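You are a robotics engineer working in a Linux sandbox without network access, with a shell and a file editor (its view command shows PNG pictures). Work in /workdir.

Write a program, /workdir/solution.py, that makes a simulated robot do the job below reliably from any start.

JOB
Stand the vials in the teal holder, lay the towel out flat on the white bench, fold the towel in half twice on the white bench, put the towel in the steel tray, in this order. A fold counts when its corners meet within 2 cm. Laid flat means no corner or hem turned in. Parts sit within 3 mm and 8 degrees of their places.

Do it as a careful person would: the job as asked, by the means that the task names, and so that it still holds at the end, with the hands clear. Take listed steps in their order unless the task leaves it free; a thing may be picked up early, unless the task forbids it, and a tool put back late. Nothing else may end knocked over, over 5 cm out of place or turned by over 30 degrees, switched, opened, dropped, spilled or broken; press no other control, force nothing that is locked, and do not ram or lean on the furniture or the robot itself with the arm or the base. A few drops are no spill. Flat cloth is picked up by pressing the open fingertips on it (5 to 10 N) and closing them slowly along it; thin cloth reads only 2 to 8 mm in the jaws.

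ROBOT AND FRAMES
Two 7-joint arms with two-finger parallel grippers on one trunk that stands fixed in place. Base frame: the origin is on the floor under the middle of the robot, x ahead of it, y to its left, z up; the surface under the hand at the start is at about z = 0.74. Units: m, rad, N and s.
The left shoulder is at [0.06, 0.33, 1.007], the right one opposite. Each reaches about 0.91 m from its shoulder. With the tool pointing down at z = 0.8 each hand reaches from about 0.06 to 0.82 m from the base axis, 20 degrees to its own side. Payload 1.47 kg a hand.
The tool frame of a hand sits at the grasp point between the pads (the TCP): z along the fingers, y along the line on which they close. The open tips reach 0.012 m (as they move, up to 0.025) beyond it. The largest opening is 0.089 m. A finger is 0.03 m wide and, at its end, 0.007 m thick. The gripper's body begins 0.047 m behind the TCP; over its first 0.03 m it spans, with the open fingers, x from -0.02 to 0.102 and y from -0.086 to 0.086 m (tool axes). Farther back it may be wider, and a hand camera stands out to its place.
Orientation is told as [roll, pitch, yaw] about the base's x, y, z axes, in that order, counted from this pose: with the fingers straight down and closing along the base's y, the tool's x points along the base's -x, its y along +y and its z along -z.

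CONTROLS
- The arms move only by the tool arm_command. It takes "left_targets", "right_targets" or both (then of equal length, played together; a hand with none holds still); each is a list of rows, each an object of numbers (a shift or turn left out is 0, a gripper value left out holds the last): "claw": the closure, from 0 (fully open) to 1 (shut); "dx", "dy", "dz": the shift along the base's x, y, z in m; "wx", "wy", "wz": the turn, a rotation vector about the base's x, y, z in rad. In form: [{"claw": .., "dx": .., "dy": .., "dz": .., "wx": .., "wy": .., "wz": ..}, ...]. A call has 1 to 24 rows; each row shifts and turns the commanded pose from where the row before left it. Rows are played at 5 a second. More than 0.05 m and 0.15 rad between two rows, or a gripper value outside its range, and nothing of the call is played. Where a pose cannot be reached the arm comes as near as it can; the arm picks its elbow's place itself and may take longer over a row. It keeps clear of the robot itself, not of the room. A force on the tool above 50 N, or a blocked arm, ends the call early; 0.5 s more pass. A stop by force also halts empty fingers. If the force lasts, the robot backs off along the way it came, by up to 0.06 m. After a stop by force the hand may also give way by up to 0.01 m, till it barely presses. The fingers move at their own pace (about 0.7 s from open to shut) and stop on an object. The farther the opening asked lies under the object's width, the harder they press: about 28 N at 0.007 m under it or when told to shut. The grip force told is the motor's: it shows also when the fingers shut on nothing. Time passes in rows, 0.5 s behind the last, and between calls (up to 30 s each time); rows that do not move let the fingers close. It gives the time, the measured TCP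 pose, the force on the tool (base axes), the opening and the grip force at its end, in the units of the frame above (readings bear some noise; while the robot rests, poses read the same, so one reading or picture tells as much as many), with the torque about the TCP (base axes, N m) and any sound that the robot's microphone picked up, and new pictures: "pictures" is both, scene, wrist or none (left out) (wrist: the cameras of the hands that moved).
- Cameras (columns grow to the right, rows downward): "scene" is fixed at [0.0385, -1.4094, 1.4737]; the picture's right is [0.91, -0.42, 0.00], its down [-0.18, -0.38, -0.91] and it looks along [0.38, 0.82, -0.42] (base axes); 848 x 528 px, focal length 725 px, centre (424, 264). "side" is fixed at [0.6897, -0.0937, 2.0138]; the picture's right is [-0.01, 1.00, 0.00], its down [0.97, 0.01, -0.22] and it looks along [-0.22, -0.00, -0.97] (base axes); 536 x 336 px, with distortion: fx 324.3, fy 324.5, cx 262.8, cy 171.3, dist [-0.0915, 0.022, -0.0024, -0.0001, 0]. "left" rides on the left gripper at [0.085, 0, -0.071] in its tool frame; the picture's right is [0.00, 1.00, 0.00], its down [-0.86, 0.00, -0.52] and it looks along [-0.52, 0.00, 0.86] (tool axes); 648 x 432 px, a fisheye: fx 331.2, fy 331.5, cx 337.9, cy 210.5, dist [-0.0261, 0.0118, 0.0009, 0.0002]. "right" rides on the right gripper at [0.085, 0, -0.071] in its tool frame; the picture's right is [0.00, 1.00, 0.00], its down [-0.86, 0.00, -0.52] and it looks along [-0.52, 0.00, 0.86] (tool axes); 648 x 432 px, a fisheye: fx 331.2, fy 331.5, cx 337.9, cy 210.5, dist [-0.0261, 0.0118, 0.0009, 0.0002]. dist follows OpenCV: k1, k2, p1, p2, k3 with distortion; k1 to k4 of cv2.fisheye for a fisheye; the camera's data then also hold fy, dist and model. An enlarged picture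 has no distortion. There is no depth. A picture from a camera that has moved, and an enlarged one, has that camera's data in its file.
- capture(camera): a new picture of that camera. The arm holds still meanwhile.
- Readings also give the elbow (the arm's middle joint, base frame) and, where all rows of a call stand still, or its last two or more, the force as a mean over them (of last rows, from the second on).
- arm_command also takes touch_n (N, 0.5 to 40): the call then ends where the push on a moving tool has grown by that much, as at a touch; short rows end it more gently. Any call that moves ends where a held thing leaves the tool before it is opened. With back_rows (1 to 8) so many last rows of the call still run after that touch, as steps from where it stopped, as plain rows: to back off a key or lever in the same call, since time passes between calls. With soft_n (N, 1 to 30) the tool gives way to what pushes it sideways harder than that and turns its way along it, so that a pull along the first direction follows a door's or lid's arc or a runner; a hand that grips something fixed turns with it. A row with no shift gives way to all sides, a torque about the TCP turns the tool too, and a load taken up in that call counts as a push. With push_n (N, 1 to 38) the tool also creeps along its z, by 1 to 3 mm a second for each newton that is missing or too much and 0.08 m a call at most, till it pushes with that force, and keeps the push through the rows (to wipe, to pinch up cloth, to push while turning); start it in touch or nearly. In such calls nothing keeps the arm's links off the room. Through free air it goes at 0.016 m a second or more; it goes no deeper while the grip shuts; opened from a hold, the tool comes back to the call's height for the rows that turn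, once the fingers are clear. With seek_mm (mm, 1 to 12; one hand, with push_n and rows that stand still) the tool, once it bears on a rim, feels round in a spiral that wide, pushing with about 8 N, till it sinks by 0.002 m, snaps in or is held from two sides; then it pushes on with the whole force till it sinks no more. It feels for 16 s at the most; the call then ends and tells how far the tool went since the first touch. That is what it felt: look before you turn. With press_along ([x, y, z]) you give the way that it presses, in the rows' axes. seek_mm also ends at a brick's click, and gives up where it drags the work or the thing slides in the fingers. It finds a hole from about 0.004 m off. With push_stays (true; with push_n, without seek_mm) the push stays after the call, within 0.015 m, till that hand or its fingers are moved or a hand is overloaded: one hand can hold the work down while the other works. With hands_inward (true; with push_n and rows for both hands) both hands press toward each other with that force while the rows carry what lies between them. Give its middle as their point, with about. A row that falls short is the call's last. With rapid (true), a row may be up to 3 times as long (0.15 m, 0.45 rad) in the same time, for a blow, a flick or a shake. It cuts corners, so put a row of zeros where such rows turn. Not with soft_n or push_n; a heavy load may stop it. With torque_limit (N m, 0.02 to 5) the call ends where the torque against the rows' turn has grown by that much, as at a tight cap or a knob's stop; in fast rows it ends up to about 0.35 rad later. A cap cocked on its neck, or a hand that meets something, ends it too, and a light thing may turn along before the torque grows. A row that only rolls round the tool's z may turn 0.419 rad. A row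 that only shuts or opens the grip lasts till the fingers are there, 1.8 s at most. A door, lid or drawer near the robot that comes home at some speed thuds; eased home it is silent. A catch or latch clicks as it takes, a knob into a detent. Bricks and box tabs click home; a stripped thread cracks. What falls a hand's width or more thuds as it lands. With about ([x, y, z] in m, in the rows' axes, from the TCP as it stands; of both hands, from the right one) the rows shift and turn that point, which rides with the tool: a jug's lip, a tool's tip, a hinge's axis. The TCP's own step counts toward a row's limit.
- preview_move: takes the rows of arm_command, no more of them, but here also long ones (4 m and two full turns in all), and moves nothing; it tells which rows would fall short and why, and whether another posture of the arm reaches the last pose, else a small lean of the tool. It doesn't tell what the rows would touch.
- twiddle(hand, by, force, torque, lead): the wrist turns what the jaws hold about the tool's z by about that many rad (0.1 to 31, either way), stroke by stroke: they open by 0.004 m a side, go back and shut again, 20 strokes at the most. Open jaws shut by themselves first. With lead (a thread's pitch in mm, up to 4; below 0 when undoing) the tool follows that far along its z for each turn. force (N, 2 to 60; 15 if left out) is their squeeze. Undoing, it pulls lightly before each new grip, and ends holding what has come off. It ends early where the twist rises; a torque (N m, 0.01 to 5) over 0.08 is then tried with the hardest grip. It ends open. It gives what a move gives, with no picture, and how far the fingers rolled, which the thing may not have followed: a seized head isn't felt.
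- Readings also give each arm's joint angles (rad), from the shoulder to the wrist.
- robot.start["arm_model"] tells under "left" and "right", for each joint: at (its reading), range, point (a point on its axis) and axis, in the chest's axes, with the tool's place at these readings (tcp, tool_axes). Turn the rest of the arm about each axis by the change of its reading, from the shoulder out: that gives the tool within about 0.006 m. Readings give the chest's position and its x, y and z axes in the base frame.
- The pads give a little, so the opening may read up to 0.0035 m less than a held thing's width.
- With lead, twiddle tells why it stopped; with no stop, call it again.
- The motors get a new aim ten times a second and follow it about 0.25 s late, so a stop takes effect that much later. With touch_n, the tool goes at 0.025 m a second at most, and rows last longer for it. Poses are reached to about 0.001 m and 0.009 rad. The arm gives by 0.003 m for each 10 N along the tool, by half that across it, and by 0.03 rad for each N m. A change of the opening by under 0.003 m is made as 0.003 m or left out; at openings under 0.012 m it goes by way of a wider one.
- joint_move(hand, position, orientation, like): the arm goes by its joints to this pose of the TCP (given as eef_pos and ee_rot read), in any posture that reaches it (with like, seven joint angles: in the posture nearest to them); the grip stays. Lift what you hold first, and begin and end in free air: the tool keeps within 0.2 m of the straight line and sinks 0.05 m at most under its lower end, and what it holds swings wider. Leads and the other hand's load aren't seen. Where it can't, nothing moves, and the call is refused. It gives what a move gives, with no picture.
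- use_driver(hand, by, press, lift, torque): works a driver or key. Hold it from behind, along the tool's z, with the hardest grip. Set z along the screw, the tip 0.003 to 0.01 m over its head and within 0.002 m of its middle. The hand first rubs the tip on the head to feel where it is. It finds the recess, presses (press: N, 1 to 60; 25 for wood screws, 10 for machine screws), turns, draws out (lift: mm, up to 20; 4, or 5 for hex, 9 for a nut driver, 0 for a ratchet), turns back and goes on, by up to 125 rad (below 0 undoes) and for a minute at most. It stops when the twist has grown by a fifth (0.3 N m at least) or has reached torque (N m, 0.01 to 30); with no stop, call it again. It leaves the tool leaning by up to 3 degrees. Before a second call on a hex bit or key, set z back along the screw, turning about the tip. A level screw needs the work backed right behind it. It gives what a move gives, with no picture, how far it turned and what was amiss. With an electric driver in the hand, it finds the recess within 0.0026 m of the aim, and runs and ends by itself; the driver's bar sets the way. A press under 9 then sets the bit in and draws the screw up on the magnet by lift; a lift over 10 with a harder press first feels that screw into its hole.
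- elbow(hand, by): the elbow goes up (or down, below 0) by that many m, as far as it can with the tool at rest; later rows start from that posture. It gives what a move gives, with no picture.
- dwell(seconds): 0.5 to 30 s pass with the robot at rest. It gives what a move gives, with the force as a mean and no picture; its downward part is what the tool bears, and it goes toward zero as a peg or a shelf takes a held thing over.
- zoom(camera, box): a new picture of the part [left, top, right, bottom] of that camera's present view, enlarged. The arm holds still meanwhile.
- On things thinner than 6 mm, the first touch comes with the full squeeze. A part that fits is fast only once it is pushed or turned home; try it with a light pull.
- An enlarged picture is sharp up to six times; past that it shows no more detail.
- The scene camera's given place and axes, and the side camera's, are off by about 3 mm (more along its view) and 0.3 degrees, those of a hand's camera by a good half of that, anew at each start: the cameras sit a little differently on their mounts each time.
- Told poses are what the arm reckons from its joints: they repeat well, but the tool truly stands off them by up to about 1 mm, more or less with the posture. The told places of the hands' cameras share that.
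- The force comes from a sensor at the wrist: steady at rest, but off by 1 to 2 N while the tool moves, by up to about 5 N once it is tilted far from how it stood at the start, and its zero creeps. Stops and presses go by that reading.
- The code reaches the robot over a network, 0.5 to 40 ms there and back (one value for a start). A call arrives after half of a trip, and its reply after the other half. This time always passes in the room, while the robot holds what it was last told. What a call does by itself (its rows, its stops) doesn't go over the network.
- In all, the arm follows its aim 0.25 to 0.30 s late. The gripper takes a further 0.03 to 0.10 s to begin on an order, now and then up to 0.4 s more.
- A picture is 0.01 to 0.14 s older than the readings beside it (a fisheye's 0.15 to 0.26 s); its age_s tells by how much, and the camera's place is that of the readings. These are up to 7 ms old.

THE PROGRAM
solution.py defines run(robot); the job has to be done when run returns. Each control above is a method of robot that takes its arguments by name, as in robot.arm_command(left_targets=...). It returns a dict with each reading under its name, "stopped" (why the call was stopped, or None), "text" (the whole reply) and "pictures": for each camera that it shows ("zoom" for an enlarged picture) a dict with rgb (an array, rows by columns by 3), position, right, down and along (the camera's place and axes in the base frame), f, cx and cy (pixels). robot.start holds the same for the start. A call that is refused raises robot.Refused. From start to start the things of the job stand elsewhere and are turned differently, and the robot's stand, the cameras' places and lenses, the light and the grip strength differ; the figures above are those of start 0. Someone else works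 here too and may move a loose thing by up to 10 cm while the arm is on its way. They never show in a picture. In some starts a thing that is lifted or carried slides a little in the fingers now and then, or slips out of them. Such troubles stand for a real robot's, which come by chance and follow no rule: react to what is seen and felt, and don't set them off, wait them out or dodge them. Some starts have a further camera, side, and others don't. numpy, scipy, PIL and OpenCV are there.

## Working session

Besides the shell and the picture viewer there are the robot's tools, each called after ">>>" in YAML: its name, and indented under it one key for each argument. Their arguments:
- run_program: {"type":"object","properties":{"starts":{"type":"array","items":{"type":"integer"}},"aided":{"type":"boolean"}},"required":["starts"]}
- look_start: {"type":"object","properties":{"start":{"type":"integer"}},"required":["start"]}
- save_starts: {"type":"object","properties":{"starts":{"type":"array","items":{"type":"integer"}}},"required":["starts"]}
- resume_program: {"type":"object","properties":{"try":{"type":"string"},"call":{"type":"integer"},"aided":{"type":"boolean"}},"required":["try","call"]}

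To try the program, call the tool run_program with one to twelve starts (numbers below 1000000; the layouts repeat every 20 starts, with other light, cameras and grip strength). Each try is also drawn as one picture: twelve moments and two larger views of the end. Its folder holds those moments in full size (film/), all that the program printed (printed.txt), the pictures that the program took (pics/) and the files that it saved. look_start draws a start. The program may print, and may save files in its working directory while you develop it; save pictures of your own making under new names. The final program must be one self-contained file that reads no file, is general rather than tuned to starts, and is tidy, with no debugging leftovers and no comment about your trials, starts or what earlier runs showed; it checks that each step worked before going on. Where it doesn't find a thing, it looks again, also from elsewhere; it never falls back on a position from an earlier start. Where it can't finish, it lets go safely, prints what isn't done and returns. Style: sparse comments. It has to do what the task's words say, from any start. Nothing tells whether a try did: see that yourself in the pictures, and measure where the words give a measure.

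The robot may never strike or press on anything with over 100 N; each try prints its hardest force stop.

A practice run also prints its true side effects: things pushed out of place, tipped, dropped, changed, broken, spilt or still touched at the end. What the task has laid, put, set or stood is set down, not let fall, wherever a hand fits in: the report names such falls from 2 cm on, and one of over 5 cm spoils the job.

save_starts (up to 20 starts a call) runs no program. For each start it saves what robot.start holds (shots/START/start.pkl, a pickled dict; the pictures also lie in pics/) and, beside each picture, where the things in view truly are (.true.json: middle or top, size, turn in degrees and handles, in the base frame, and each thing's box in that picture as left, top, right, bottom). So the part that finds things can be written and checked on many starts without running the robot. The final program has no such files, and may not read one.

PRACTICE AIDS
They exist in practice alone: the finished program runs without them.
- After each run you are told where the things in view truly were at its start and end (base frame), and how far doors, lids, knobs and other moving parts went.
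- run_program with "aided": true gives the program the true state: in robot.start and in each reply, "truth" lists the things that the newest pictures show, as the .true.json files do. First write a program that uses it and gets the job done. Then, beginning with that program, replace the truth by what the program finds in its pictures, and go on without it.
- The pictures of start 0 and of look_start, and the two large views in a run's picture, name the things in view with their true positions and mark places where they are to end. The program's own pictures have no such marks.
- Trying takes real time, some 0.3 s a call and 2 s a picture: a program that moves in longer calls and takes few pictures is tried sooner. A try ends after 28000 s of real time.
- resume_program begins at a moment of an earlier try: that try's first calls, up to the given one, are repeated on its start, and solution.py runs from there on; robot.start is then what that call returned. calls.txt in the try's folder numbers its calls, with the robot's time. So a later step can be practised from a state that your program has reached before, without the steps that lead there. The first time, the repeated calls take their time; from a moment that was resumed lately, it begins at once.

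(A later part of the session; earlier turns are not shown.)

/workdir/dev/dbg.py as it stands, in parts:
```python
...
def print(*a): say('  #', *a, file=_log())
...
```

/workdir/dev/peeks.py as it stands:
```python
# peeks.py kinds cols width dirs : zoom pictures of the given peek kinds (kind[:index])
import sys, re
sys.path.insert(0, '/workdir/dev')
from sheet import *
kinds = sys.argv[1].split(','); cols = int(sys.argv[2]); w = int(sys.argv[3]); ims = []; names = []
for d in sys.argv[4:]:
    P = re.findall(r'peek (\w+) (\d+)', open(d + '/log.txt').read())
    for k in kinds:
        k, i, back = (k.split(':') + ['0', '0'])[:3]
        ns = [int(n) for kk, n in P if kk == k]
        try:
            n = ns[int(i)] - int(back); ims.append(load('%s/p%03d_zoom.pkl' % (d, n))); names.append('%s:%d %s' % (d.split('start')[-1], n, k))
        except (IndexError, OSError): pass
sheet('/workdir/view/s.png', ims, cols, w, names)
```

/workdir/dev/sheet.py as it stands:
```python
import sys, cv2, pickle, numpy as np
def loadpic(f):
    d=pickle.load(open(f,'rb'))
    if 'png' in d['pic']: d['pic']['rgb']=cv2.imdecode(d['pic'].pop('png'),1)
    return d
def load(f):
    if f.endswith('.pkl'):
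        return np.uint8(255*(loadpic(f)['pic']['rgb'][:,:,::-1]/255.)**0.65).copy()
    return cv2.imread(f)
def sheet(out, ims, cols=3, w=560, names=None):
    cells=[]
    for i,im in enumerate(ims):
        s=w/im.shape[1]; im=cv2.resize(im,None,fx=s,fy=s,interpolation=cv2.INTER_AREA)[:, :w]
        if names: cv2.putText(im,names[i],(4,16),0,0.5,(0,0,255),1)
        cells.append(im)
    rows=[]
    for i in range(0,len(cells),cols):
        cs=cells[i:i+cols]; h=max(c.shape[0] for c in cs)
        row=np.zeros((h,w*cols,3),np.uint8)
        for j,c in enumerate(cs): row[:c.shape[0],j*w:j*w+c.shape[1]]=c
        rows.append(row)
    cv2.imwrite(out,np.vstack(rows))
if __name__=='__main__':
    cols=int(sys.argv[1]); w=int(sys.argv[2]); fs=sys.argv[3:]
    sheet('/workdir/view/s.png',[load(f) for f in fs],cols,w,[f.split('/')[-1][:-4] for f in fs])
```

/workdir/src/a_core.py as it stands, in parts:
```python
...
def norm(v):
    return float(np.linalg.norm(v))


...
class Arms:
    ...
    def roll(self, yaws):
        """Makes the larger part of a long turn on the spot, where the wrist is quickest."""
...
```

View /workdir/view/s.png

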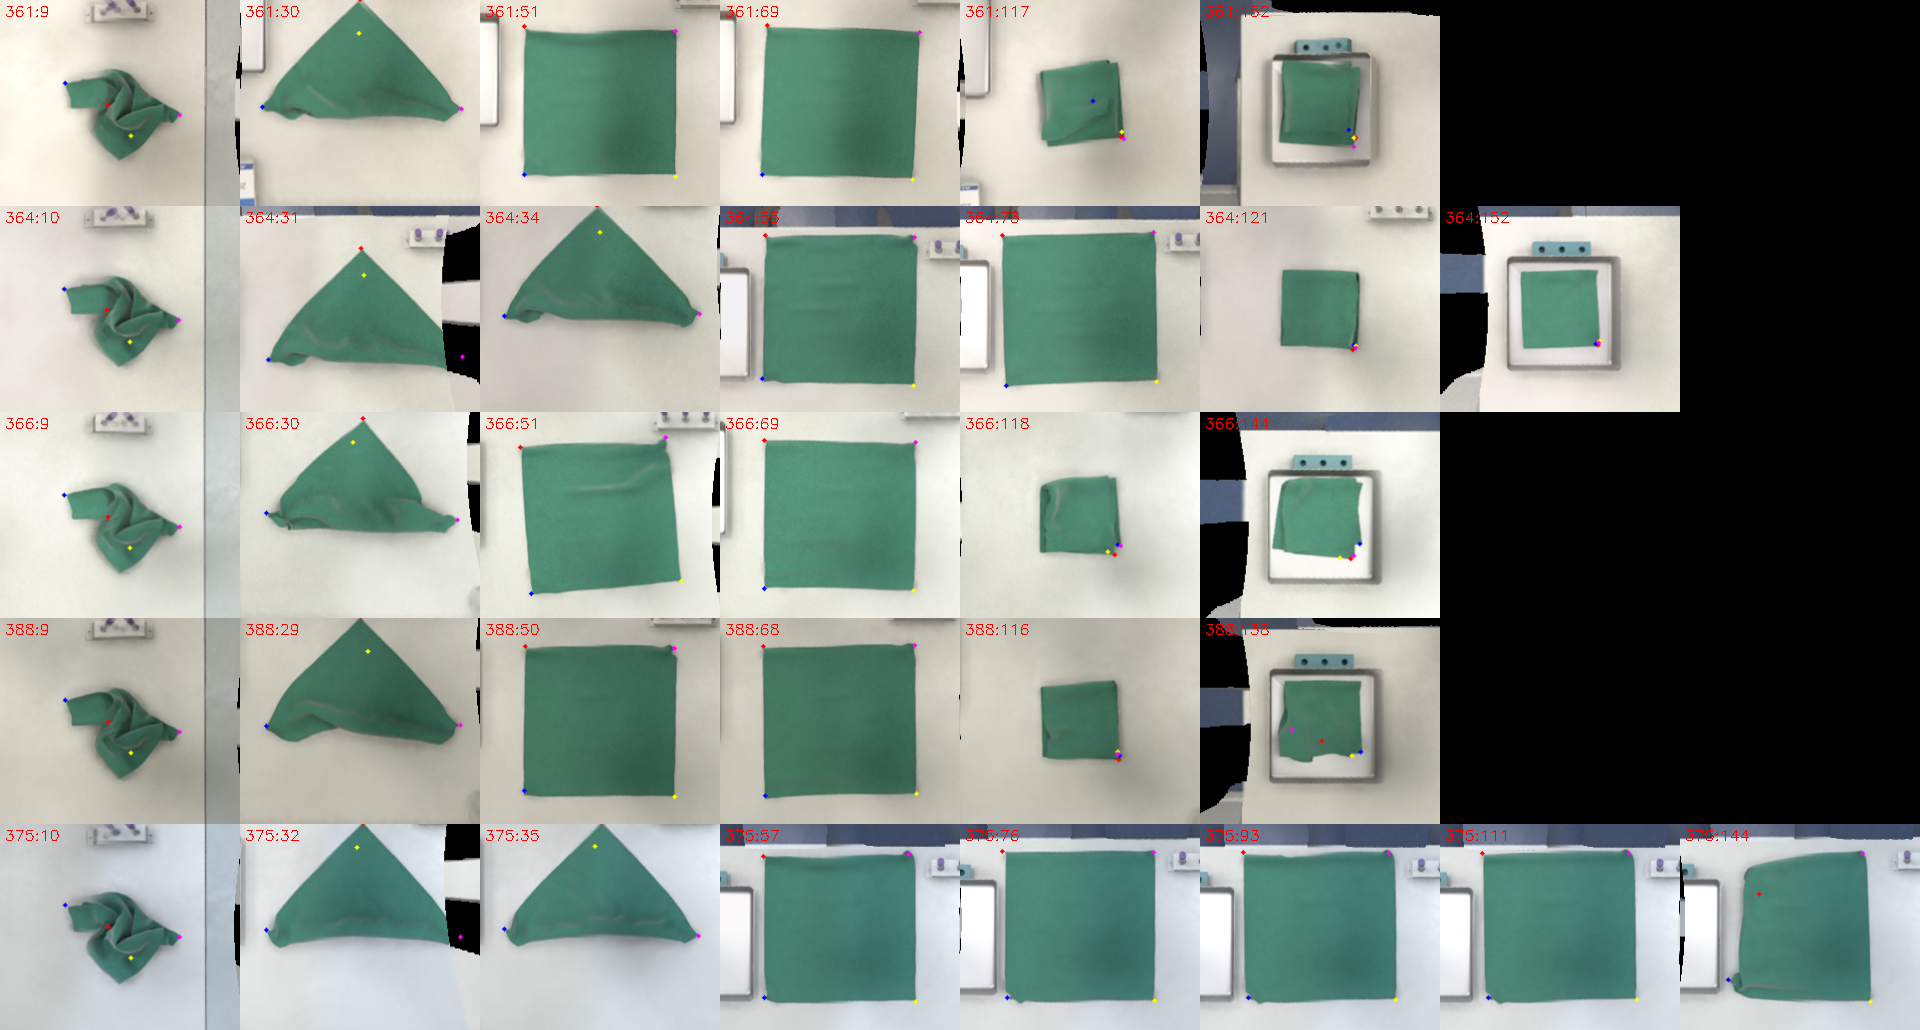

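```bash
cd /workdir && ls dev old; grep -il "iron\|dab\|smooth" dev/*.py old/*.py; cat dev/xp.sh dev/xv.sh; cat dev/x9.py | head -70; cat dev/ik.py | head -60
```

```text
dev:
base0.py
build.sh
dbg.py
ears.py
ed.py
exp.py
f_towel_v1.txt
f_towel_v2.txt
flat.py
flips.py
hangs.py
hemstep.py
ik.py
lib.py
lint.py
log.sh
main.py
main_all.py
main_towel.py
mock.py
packs.py
peeks.py
pinch2.py
sheet.py
show.sh
story.py
sum.py
x1.py
x2.py
x3.py
x4.py
x5.py
x6.py
x7.py
x8.py
x9.py
xp.sh
xv.sh
zooms.sh

old:
f_towel_ridge.py
dev/ears.py
dev/packs.py
dev/story.py
#!/bin/bash
cd /workdir; echo "$1" > /tmp/q.py; cat ${X:-dev/x6.py} /tmp/p.py /tmp/q.py > /tmp/m.py; dev/build.sh /tmp/m.py | grep -v LOOKOUTS; true
#!/bin/bash
cd /workdir; d=$(ls -d runs/* | tail -1); sed 's/{.*}//; s/ r\[[^]]*\]//g; s/ j7 [-0-9.]*//g; s/arm_command [0-9]*s t=[0-9.]* //; s/ n[0-9]* \[/ [/g; s/0\.\([0-9][0-9][0-9]\?\)/.\1/g' $d/log.txt | grep -E "${1:-L \[|R \[|TRUE|rror|#}" | cut -c1-${W:-170} | awk '{k=$0; sub(/^[0-9]+ [a-z]+ [0-9]+s/,"",k); if(k!=p) print; p=k}'; python3 dev/sheet.py 5 310 $(ls $d/p*zoom.pkl | head -20)

def scoop_pose(xy, height, yaw, lean, width):
    """The lower fingertip's lowest edge at xy, that high."""
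    upper = at(np.cos(norm(lean)) * unit(lean), np.sin(norm(lean)))
    return tips_at(at(xy, BENCH_Z + height) + (width / 2 + 0.007) * upper, yaw, lean, width)

def run(robot):
    global PEEK
    r, a, b, t = setup(robot); f = t.fingers; PEEK = ('lying',)
    K1, C1, K2, C2 = map(np.array, QUAD)
    way, closed = unit(K2 - K1), unit(K1 - C1); H1, H2 = 'right', 'left'
    scene = a.look('scene')
    def z(p=None, R=0.11):
        p = at((K1 + C1) / 2, .77) if p is None else np.array(p)
        u = scene.project(p); k = R * scene.focal[0] / norm(p - scene.origin)
        a.zoom('scene', [u[0] - 1.2 * k, u[1] - .75 * k, u[0] + 1.2 * k, u[1] + .75 * k]); note(t)
    def zh(h): a.zoom(h, [338 - 200, 255 - 120, 338 + 200, 255 + 130]); note(t)
    P, yaw1, yaw2 = a.tips(H1)[:2], a.aim[H1].yaw, yaw_for(H2, C1, closed)
    def sc(d, depth, h=.001, w=.05, tilt=.8): return scoop_pose(C1 + d * closed + depth * way, h, yaw2, tilt * way, w)
    def come():
        f.let_go([H2], .018)
        a.go({H2: Pose(at(C1 + .1 * way - .05 * closed, 1.0), a.aim[H2].yaw)}); a.roll({H2: yaw2})
    def up(h, inward, forward, roll, tilt):
        a.go({H1: tips_at(at(P - inward * closed + forward * way, BENCH_Z + h), yaw1 - roll, -tilt * closed)}, step=.01)
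    def flip(peak=.11, bite=.02, back=.3, tilt=.7, part=(0, 1), n=9):
        A1, A2 = P, C1 + .016 * closed + .023 * way
        B1, B2 = K2 - .015 * closed - .014 * way, C2 + .016 * closed - bite * way
        steps = []
        for s in np.linspace(*part, n)[1:]:
            u, hz = (1 - np.cos(np.pi * s)) / 2, BENCH_Z + .01 + peak * np.sin(np.pi * s)
            steps.append({H1: tips_at(at(A1 + u * (B1 - A1), max(hz, .78 * (s < .3))), yaw1 - np.pi * min(1, 1.1 * s), -tilt * closed),
                          H2: tips_at(at(A2 + u * (B2 - A2), hz), yaw2, lean_to_reach(H2, at(A2 + u * (B2 - A2), hz), np.interp(s, (0, .6), (.8, -back)) * way))})
        print('carry', f.carry(steps, .02))
    def release():
        a.go({H1: [a.shifted(H1,width=.014), a.shifted(H1), a.shifted(H1, at(.02*closed,.01)), a.shifted(H1, at(.03*closed,.1))], H2: [a.shifted(H2,width=.04), a.shifted(H2), a.shifted(H2, at(.0*way,.01)), a.shifted(H2, at(.0*way,.1))]}, step=.02)
        a.go({H1: a.aim[H1]._replace(yaw=yaw1-1.5)})
        t.look(np.array([.6,0])); z([.6,0,.75],.11)
    exec(SCRIPT, dict(globals(), **locals()))
import pickle, numpy as np, glob
exec(open('/workdir/src/a_core.py').read())
from scipy.optimize import least_squares
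S = pickle.load(open('/workdir/shots/0/start.pkl', 'rb')); M = S['arm_model']; CH = np.array(S['chest position'])
for m in M.values():
    if isinstance(m, dict): m['joints'] = [dict(zip(('at', 'range', 'point', 'axis'), v)) for v in zip(m['at'], m['range'], m['point'], m['axis'])]
def fk(h, q):
    m = M[h]; R = np.eye(3); t = np.zeros(3); pts = []
    for j, a in zip(m['joints'], q):
        p = np.array(j['point']); pts.append(R @ p + t + CH)
        r = Rotation.from_rotvec(np.array(j['axis']) * (a - j['at'])).as_matrix()
        t = t + R @ (p - r @ p); R = R @ r
    T = np.array(m['tool_axes']); T = T.T if TR else T
    return R @ np.array(m['tcp']) + t + CH, R @ T, pts
TR = True
def ik(h, pose, q0=None, free7=True):
    m = M[h]; lo, hi = np.array([j['range'] for j in m['joints']]).T.astype(float)
    if free7: lo[6], hi[6] = -9, 9
    if q0 is None: q0 = np.array([-SIDE[h] * azimuth(h, pose.p), 0, 0, 1.9, 0, 1.2, wrist_turn(h, pose.p, pose.yaw) - np.pi])
    q0 = np.clip(q0, lo + 1e-3, hi - 1e-3); A = tool_axes(pose.yaw, pose.lean)
    def f(q):
        p, R, _ = fk(h, q); return np.r_[(p - pose.p) * 3, Rotation.from_matrix(R @ A.T).as_rotvec(), 0.003 * (q - q0)]
    r = least_squares(f, q0, bounds=(lo, hi)); return r.x, np.linalg.norm(r.fun[:6])
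if __name__ == '__main__':
    print([j['range'] for j in M['left']['joints']])
    for x in (0.35, 0.40, 0.45, 0.52):
        for phi in (0, -0.4):
            out = []
            for y in (-0.04, 0.08):
                p = at((x, y), .745); yaw = yaw_for('left', p, across(along(phi))); q = None
                for l in np.linspace(0, .92, 7): q, e = ik('left', tips_at(p, yaw, l * along(phi)), q)
                out.append((q.round(1).tolist(), round(e, 3)))
            print(x, phi, *out)
```

```bash
cd /workdir && for s in 361 366 367 379 360 362 365 383 364 388; do echo == $s; grep -B2 -A22 '== fold_once' runs/056_start$s/log.txt | grep -E "# (cloth|  TRUE|middle|take|widths|apart)" | cut -c1-250;  grep -A1 '# strip \[' runs/056_start$s/log.txt | cut -c1-200; done
```

```text
== 361
  # cloth share 0.976 whole 1 ragged 0.003 sides [0.361 0.35  0.36  0.346] missing [0.007 0.003 0.005 0.004] quad [[0.333, 0.236], [0.327, -0.126], [0.676, -0.139], [0.679, 0.221]]
  #   TRUE n69 open 0.99 top 0.750 [[0.322, -0.123, 0.745], [0.673, -0.133, 0.746], [0.685, 0.219, 0.741], [0.339, 0.234, 0.741]] d [346, 351, 352, 357, 496, 499]
  # middle [-0.007500000000000003, -0.012500000000000004] 0.0
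  # take left [0.5114 0.2284] [0.5114 0.2284] 4.7 [-0.  0.]
  # middle [-0.010000000000000002, 0.0024999999999999953] -0.005500000000000001
  # take right [ 0.5052 -0.1324] [ 0.5053 -0.1269] -1.59 [0. 0.]
  # widths [0.0024, 0.0024]
  # apart 0.3311795249462034 [0.  0.  0.1] [ 0.7  0.1 -0.4] 0.0024 0.0024
  # strip [array([0.3  , 0.128]), array([0.668 , 0.1165]), array([ 0.6625, -0.0625])]
  #   TRUE n88 open 0.53 top 0.754 [[0.314, 0.127, 0.741], [0.304, 0.097, 0.741], [0.654, 0.111, 0.741], [0.671, 0.113, 0.741]] d [17, 32, 340, 350, 357, 367]
== 366
  # cloth share 0.953 whole 1 ragged 0.002 sides [0.356 0.346 0.355 0.343] missing [0.003 0.006 0.003 0.005] quad [[0.388, 0.154], [0.377, -0.201], [0.723, -0.204], [0.731, 0.151]]
  #   TRUE n69 open 0.97 top 0.749 [[0.38, -0.202, 0.741], [0.727, -0.202, 0.744], [0.733, 0.149, 0.741], [0.384, 0.153, 0.741]] d [347, 349, 351, 355, 494, 498]
  # middle [-0.003500000000000003, -0.017] 0.001999999999999995
  # take left [0.566  0.1528] [0.566  0.1548] 4.68 [-0.  0.]
  # middle [-0.006000000000000002, -0.006000000000000002] 0.0005000000000000004
  # take right [ 0.555  -0.2025] [ 0.555 -0.203] -1.6 [0. 0.]
  # widths [0.0027, 0.0027]
  # apart 0.3287285688772068 [-0.3  0.4 -0.2] [ 0.  -0.3 -0.3] 0.0027 0.0027
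  # strip [array([0.3035, 0.0985]), array([0.6695, 0.116 ]), array([ 0.6655, -0.0705])]
  #   TRUE n89 open 0.52 top 0.754 [[0.301, 0.095, 0.742], [0.316, 0.096, 0.741], [0.671, 0.086, 0.746], [0.657, 0.115, 0.741]] d [15, 33, 342, 355, 357, 370]
== 367
  # cloth share 0.963 whole 1 ragged 0.005 sides [0.359 0.347 0.355 0.349] missing [0.007 0.004 0.01  0.002] quad [[0.317, 0.213], [0.319, -0.146], [0.666, -0.142], [0.666, 0.213]]
  #   TRUE n50 open 0.96 top 0.758 [[0.319, -0.145, 0.743], [0.647, -0.14, 0.758], [0.667, 0.214, 0.741], [0.322, 0.211, 0.742]] d [328, 345, 355, 356, 479, 500]
  # middle [-0.010000000000000002, -0.0020000000000000018] 0.0005000000000000004
  # take left [0.4875 0.2128] [0.4875 0.2133] 4.71 [ 0. -0.]
  # middle [-0.004500000000000004, -0.008500000000000004] -0.0010000000000000009
  # take right [ 0.4877 -0.1439] [ 0.4877 -0.1429] -1.57 [-0.  0.]
  # widths [0.0029, 0.0024]
  # apart 0.3304067971059307 [-0.3  0.3 -0.1] [0.7 0.  0.2] 0.0029 0.0024
  # strip [array([0.3055, 0.0995]), array([0.6685, 0.1015]), array([ 0.6655, -0.0765])]
  #   TRUE n69 open 0.50 top 0.759 [[0.31, 0.097, 0.748], [0.314, 0.08, 0.741], [0.667, 0.102, 0.741], [0.667, 0.099, 0.743]] d [4, 19, 354, 354, 357, 357]
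== 379
  # cloth share 0.978 whole 1 ragged 0.003 sides [0.359 0.349 0.363 0.349] missing [0.006 0.006 0.006 0.001] quad [[0.353, 0.27], [0.369, -0.088], [0.718, -0.09], [0.701, 0.272]]
  #   TRUE n57 open 0.98 top 0.754 [[0.362, -0.08, 0.741], [0.707, -0.085, 0.754], [0.706, 0.271, 0.741], [0.355, 0.265, 0.744]] d [345, 345, 351, 356, 491, 496]
  # middle [-0.007500000000000003, 0.0024999999999999953] -0.0005000000000000004
  # take left [0.5227 0.2711] [0.5227 0.2706] 4.76 [ 0. -0.]
  # middle [-0.0030000000000000027, 0.0] -0.0040000000000000036
  # take right [ 0.5397 -0.0892] [ 0.5395 -0.0852] -1.52 [-0.  0.]
  # widths [0.002, 0.0029]
  # apart 0.3279980289572024 [-0.5 -0.1 -0.3] [ 1.3 -0.1 -0.3] 0.002 0.0029
  # strip [array([0.3016, 0.139 ]), array([0.6626, 0.1413]), array([ 0.6693, -0.0211])]
  #   TRUE n77 open 0.48 top 0.763 [[0.319, 0.137, 0.741], [0.304, 0.109, 0.741], [0.662, 0.124, 0.741], [0.667, 0.134, 0.744]] d [12, 32, 343, 348, 358, 364]
== 360
  # cloth share 0.946 whole 1 ragged 0.002 sides [0.355 0.342 0.354 0.342] missing [0.003 0.003 0.001 0.003] quad [[0.331, 0.179], [0.331, -0.175], [0.673, -0.176], [0.673, 0.178]]
  #   TRUE n51 open 0.95 top 0.756 [[0.329, -0.176, 0.741], [0.67, -0.177, 0.745], [0.672, 0.18, 0.741], [0.336, 0.181, 0.741]] d [336, 341, 357, 357, 490, 494]
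  # middle [-0.009500000000000001, -0.0030000000000000027] 0.0005000000000000004
  # take left [0.4946 0.1789] [0.4946 0.1794] 4.71 [ 0. -0.]
  # middle [-0.003500000000000003, -0.0050000000000000044] -0.0005000000000000004
  # take right [ 0.4948 -0.1757] [ 0.4948 -0.1752] -1.57 [-0.  0.]
  # widths [0.0027, 0.0027]
  # apart 0.3299362210253455 [-0.4  0.  -0.1] [ 0.1 -0.1 -0.2] 0.0027 0.0027
  # strip [array([0.31 , 0.098]), array([0.6695, 0.0995]), array([ 0.6685, -0.079 ])]
  #   TRUE n70 open 0.51 top 0.754 [[0.31, 0.098, 0.743], [0.308, 0.096, 0.741], [0.665, 0.098, 0.741], [0.668, 0.099, 0.742]] d [3, 3, 355, 357, 358, 360]
== 362
  # cloth share 0.961 whole 1 ragged 0.004 sides [0.357 0.354 0.351 0.345] missing [0.008 0.008 0.006 0.001] quad [[0.316, 0.218], [0.318, -0.139], [0.672, -0.134], [0.662, 0.217]]
  #   TRUE n48 open 0.98 top 0.757 [[0.322, -0.139, 0.741], [0.661, -0.136, 0.757], [0.667, 0.218, 0.741], [0.322, 0.217, 0.741]] d [339, 345, 354, 356, 490, 496]
  # middle [-0.015500000000000003, -0.0005000000000000004] 0.0005000000000000004
  # take left [0.4832 0.2176] [0.4832 0.2181] 4.74 [ 0. -0.]
  # middle [0.003499999999999996, -0.006000000000000002] 0.0024999999999999953
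  # take right [ 0.4932 -0.1362] [ 0.4932 -0.1387] -1.54 [-0.  0.]
  # widths [0.0028, 0.0023]
  # apart 0.33028938159798005 [-0.3  0.1  0.1] [ 0.  -0.3 -0.4] 0.0028 0.0023
  # strip [array([0.3075, 0.0975]), array([0.6665, 0.099 ]), array([ 0.6645, -0.0765])]
  #   TRUE n67 open 0.50 top 0.754 [[0.31, 0.095, 0.742], [0.309, 0.094, 0.741], [0.665, 0.098, 0.741], [0.667, 0.097, 0.742]] d [2, 2, 355, 356, 357, 358]
== 365
  # cloth share 0.988 whole 1 ragged 0.003 sides [0.362 0.357 0.358 0.349] missing [0.004 0.007 0.002 0.002] quad [[0.32, 0.183], [0.314, -0.179], [0.671, -0.177], [0.668, 0.18]]
  #   TRUE n51 open 0.97 top 0.752 [[0.319, -0.177, 0.741], [0.667, -0.177, 0.746], [0.669, 0.179, 0.741], [0.321, 0.181, 0.741]] d [348, 348, 356, 358, 498, 499]
  # middle [-0.010000000000000002, -0.0020000000000000018] 0.0005000000000000004
  # take left [0.4898 0.1817] [0.4898 0.1822] 4.72 [ 0. -0.]
  # middle [0.005499999999999998, -0.0040000000000000036] -0.0020000000000000018
  # take right [ 0.492 -0.178] [ 0.492 -0.176] -1.56 [-0.  0.]
  # widths [0.0028, 0.0023]
  # apart 0.3303168582712329 [0.  0.1 0.1] [-0.3  0.2  0. ] 0.0028 0.0023
  # strip [array([0.3075, 0.103 ]), array([0.6675, 0.102 ]), array([ 0.6655, -0.0775])]
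  #   TRUE n71 open 0.51 top 0.753 [[0.307, 0.098, 0.741], [0.307, 0.096, 0.741], [0.663, 0.098, 0.741], [0.666, 0.1, 0.742]] d [2, 4, 356, 356, 359, 359]
== 383
  # cloth share 0.972 whole 1 ragged 0.004 sides [0.359 0.344 0.362 0.35 ] missing [0.004 0.002 0.007 0.003] quad [[0.316, 0.222], [0.325, -0.137], [0.669, -0.139], [0.666, 0.223]]
  #   TRUE n49 open 0.98 top 0.753 [[0.323, -0.137, 0.747], [0.659, -0.138, 0.752], [0.668, 0.218, 0.741], [0.317, 0.216, 0.741]] d [336, 351, 353, 356, 492, 495]
  # middle [-0.008500000000000004, 0.0014999999999999944] -0.0005000000000000004
  # take left [0.4877 0.2222] [0.4877 0.2217] 4.72 [ 0. -0.]
  # middle [-0.0040000000000000036, -0.010500000000000002] -0.0020000000000000018
  # take right [ 0.4911 -0.138 ] [ 0.4911 -0.136 ] -1.56 [-0.  0.]
  # widths [0.0029, 0.0026]
  # apart 0.330122990024982 [-0.1  0.3 -0.4] [ 0.3  0.1 -0.4] 0.0029 0.0026
  # strip [array([0.3065, 0.112 ]), array([0.6645, 0.1135]), array([ 0.664, -0.065])]
  #   TRUE n68 open 0.51 top 0.754 [[0.308, 0.107, 0.749], [0.306, 0.104, 0.741], [0.663, 0.108, 0.741], [0.665, 0.11, 0.742]] d [3, 9, 355, 357, 357, 359]
== 364
  # cloth share 0.980 whole 1 ragged 0.002 sides [0.362 0.352 0.359 0.347] missing [0.004 0.004 0.003 0.003] quad [[0.331, 0.098], [0.339, -0.264], [0.691, -0.256], [0.677, 0.102]]
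  #   TRUE n73 open 0.99 top 0.753 [[0.338, -0.262, 0.745], [0.69, -0.252, 0.753], [0.681, 0.1, 0.741], [0.332, 0.094, 0.744]] d [349, 352, 352, 356, 498, 499]
  # middle [-0.0005000000000000004, -0.011500000000000003] -0.0005000000000000004
  # take left [0.5092 0.1001] [0.5092 0.0996] 4.74 [ 0. -0.]
  # middle [-0.0005000000000000004, -0.0015000000000000013] -0.0015000000000000013
  # take right [ 0.5178 -0.2601] [ 0.5177 -0.2586] -1.55 [-0.  0.]
  # widths [0.0027, 0.0025]
  # apart 0.33227136345547104 [ 0.2  0.2 -0.3] [ 0.  -0.2 -0.4] 0.0027 0.0025
  # strip [array([0.313 , 0.0995]), array([0.6705, 0.103 ]), array([ 0.6695, -0.074 ])]
  #   TRUE n93 open 0.51 top 0.754 [[0.314, 0.097, 0.748], [0.314, 0.096, 0.741], [0.666, 0.1, 0.743], [0.671, 0.1, 0.744]] d [5, 7, 352, 352, 357, 357]
== 388
  # cloth share 0.975 whole 1 ragged 0.004 sides [0.357 0.348 0.358 0.351] missing [0.005 0.003 0.001 0.004] quad [[0.332, 0.176], [0.343, -0.181], [0.691, -0.178], [0.683, 0.18]]
  #   TRUE n68 open 0.98 top 0.751 [[0.338, -0.179, 0.741], [0.689, -0.174, 0.75], [0.683, 0.18, 0.741], [0.336, 0.176, 0.75]] d [347, 351, 354, 355, 497, 498]
  # middle [0.0049999999999999975, -0.004500000000000004] 0.0
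  # take left [0.5103 0.1781] [0.5103 0.1781] 4.74 [ 0. -0.]
  # middle [-0.003500000000000003, 0.0014999999999999944] -0.003500000000000003
  # take right [ 0.5212 -0.1794] [ 0.5211 -0.1759] -1.54 [-0.  0.]
  # widths [0.0028, 0.0024]
  # apart 0.3295502063097972 [-0.6 -0.2 -0.1] [ 0.3  0.  -0.1] 0.0028 0.0024
  # strip [array([0.306 , 0.0975]), array([0.668 , 0.0965]), array([ 0.666, -0.079])]
  #   TRUE n88 open 0.51 top 0.756 [[0.309, 0.098, 0.742], [0.308, 0.097, 0.741], [0.661, 0.096, 0.749], [0.665, 0.094, 0.752]] d [2, 5, 352, 353, 356, 357]
```

```bash
cd /workdir && python3 - <<'E'
import glob,re,json,numpy as np
print([t for t in json.load(open(glob.glob('shots/0/pics/*scene.true.json')[0])) if 'towel' in str(t)][:1] if True else '')
rows={0:[],1:[]}
for f in sorted(glob.glob('runs/0*/log.txt')):
    prev=None
    for l in open(f):
        m=re.search(r'TRUE n(\d+) open (\S+) top \S+ (\[\[.*?\]\])',l)
        if m and float(m[2])>.93:
            c=np.array(eval(m[3]))*1000
            if prev is not None and abs(prev-c).max()<3: continue
            prev=c
            s=np.linalg.norm(np.roll(c,-1,0)-c,axis=1)
            o=int(abs(c[1,0]-c[0,0])>200)
            rows[o].append(s)
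for o in rows:
    r=np.array(rows[o]); print('edge01 along x' if o else 'edge01 along y',len(r)); print(np.percentile(r,[25,50,75,95,100],axis=0).round(0))
E
```

```text
[]
edge01 along y 39
[[341. 343. 351. 343.]
 [348. 349. 353. 347.]
 [352. 352. 355. 352.]
 [356. 357. 357. 355.]
 [364. 358. 358. 357.]]
edge01 along x 142
[[340. 350. 341. 348.]
 [346. 354. 346. 353.]
 [351. 356. 349. 356.]
 [355. 358. 353. 357.]
 [356. 359. 359. 358.]]
```

```bash
cd /workdir && cat > dev/bites.py <<'E'
# bites.py dirs : carried corners relative to the left tips at mid flip, at the end of the flip, and after release
import sys, re, numpy as np
np.set_printoptions(precision=0, suppress=True)
for d in sys.argv[1:]:
    try: T = open(d + '/log.txt').read()
    except OSError: continue
    if '# far' not in T: continue
    A, B = T.split('# far', 1)
    g = lambda s: np.array(eval(s)) * 1000
    tcp = g(re.findall(r' L n\d+ (\[.*?\])', A)[-1]); far = B.split('\n')[0]
    cs = [g(x) for x in re.findall(r'TRUE .*? (\[\[.*?\]\])', B)]
    end = re.findall(r' L n\d+ (\[.*?\]) r(\[.*?\]) F(\[.*?\])', B)[0]
    o = np.argsort(cs[0][:, 2]); lo, hi = np.sort(o[:2]), np.sort(o[2:])
    fin = g(re.search(r'# cloth.*\n.*?(\[\[.*?\]\])', B)[1])
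    f = lambda v: str(np.rint(v).astype(int).tolist()).replace(' ', '')
    print(d[-3:], hi, 'bite', f(cs[0][hi, 2] - tcp[2] + 25), 'side', f(cs[0][hi, 1] - tcp[1]), 'far', far.split('] ')[-1], f(cs[0][lo, :2].mean(0)), 'tcp', f(g(end[0])), end[1], end[2],
          'bottom', f(fin[lo, :2].mean(0)), 'top', f((fin[hi] - np.r_[fin[lo, :2].mean(0), 741]).T))
E
python3 dev/bites.py runs/056*; python3 dev/peeks.py scooped:0,turned:0 6 315 runs/056*
```

```text
360 [0 1] bite [28,25] side [8,12] far [0.6615 0.1   ] [659,100] tcp [640,85,780] [0.2,0.0,1.57] [-0.3,-0.7,5.2] bottom [674,91] top [[6,-4],[-6,1],[7,13]]
361 [0 1] bite [16,-88] side [12,-58] far [0.6599 0.1138] [646,115] tcp [638,100,776] [0.2,0.0,1.54] [0.3,-0.1,0.0] bottom [646,116] top [[4,-80],[-4,-68],[11,3]]
362 [0 1] bite [27,24] side [9,11] far [0.6625 0.099 ] [656,100] tcp [642,83,780] [0.19,0.0,1.58] [1.3,-0.9,5.2] bottom [658,99] top [[19,11],[-10,-7],[9,16]]
364 [0 1] bite [30,26] side [4,8] far [0.664  0.1014] [660,102] tcp [642,86,779] [0.19,0.0,1.58] [-0.9,0.0,4.9] bottom [674,94] top [[8,-6],[-8,-6],[10,23]]
365 [0 1] bite [31,26] side [3,7] far [0.6565 0.1   ] [654,102] tcp [636,84,778] [0.19,0.0,1.57] [0.0,-0.3,5.7] bottom [662,97] top [[12,2],[-12,-7],[6,11]]
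366 [0 1] bite [33,15] side [6,9] far [0.6535 0.1162] [652,106] tcp [631,100,778] [0.19,-0.0,1.62] [0.0,-0.4,1.7] bottom [658,100] top [[14,-10],[0,7],[7,14]]
367 [0 1] bite [24,21] side [12,15] far [0.6625 0.1035] [657,104] tcp [640,89,777] [0.19,-0.0,1.58] [0.0,0.1,0.1] bottom [661,104] top [[8,1],[-2,-2],[7,18]]
379 [0 1] bite [17,13] side [11,12] far [0.6597 0.1408] [652,134] tcp [639,124,779] [0.18,-0.0,1.58] [0.0,0.0,4.3] bottom [658,134] top [[6,0],[0,-2],[11,25]]
383 [0 1] bite [28,26] side [2,8] far [0.661  0.1085] [654,112] tcp [639,93,779] [0.19,0.01,1.58] [0.9,0.0,4.4] bottom [656,112] top [[18,8],[-14,-8],[4,11]]
388 [0 1] bite [26,24] side [9,10] far [0.6645 0.103 ] [652,98] tcp [642,89,777] [0.2,0.0,1.57] [0.8,-0.4,1.7] bottom [657,94] top [[16,8],[2,4],[5,17]]
```

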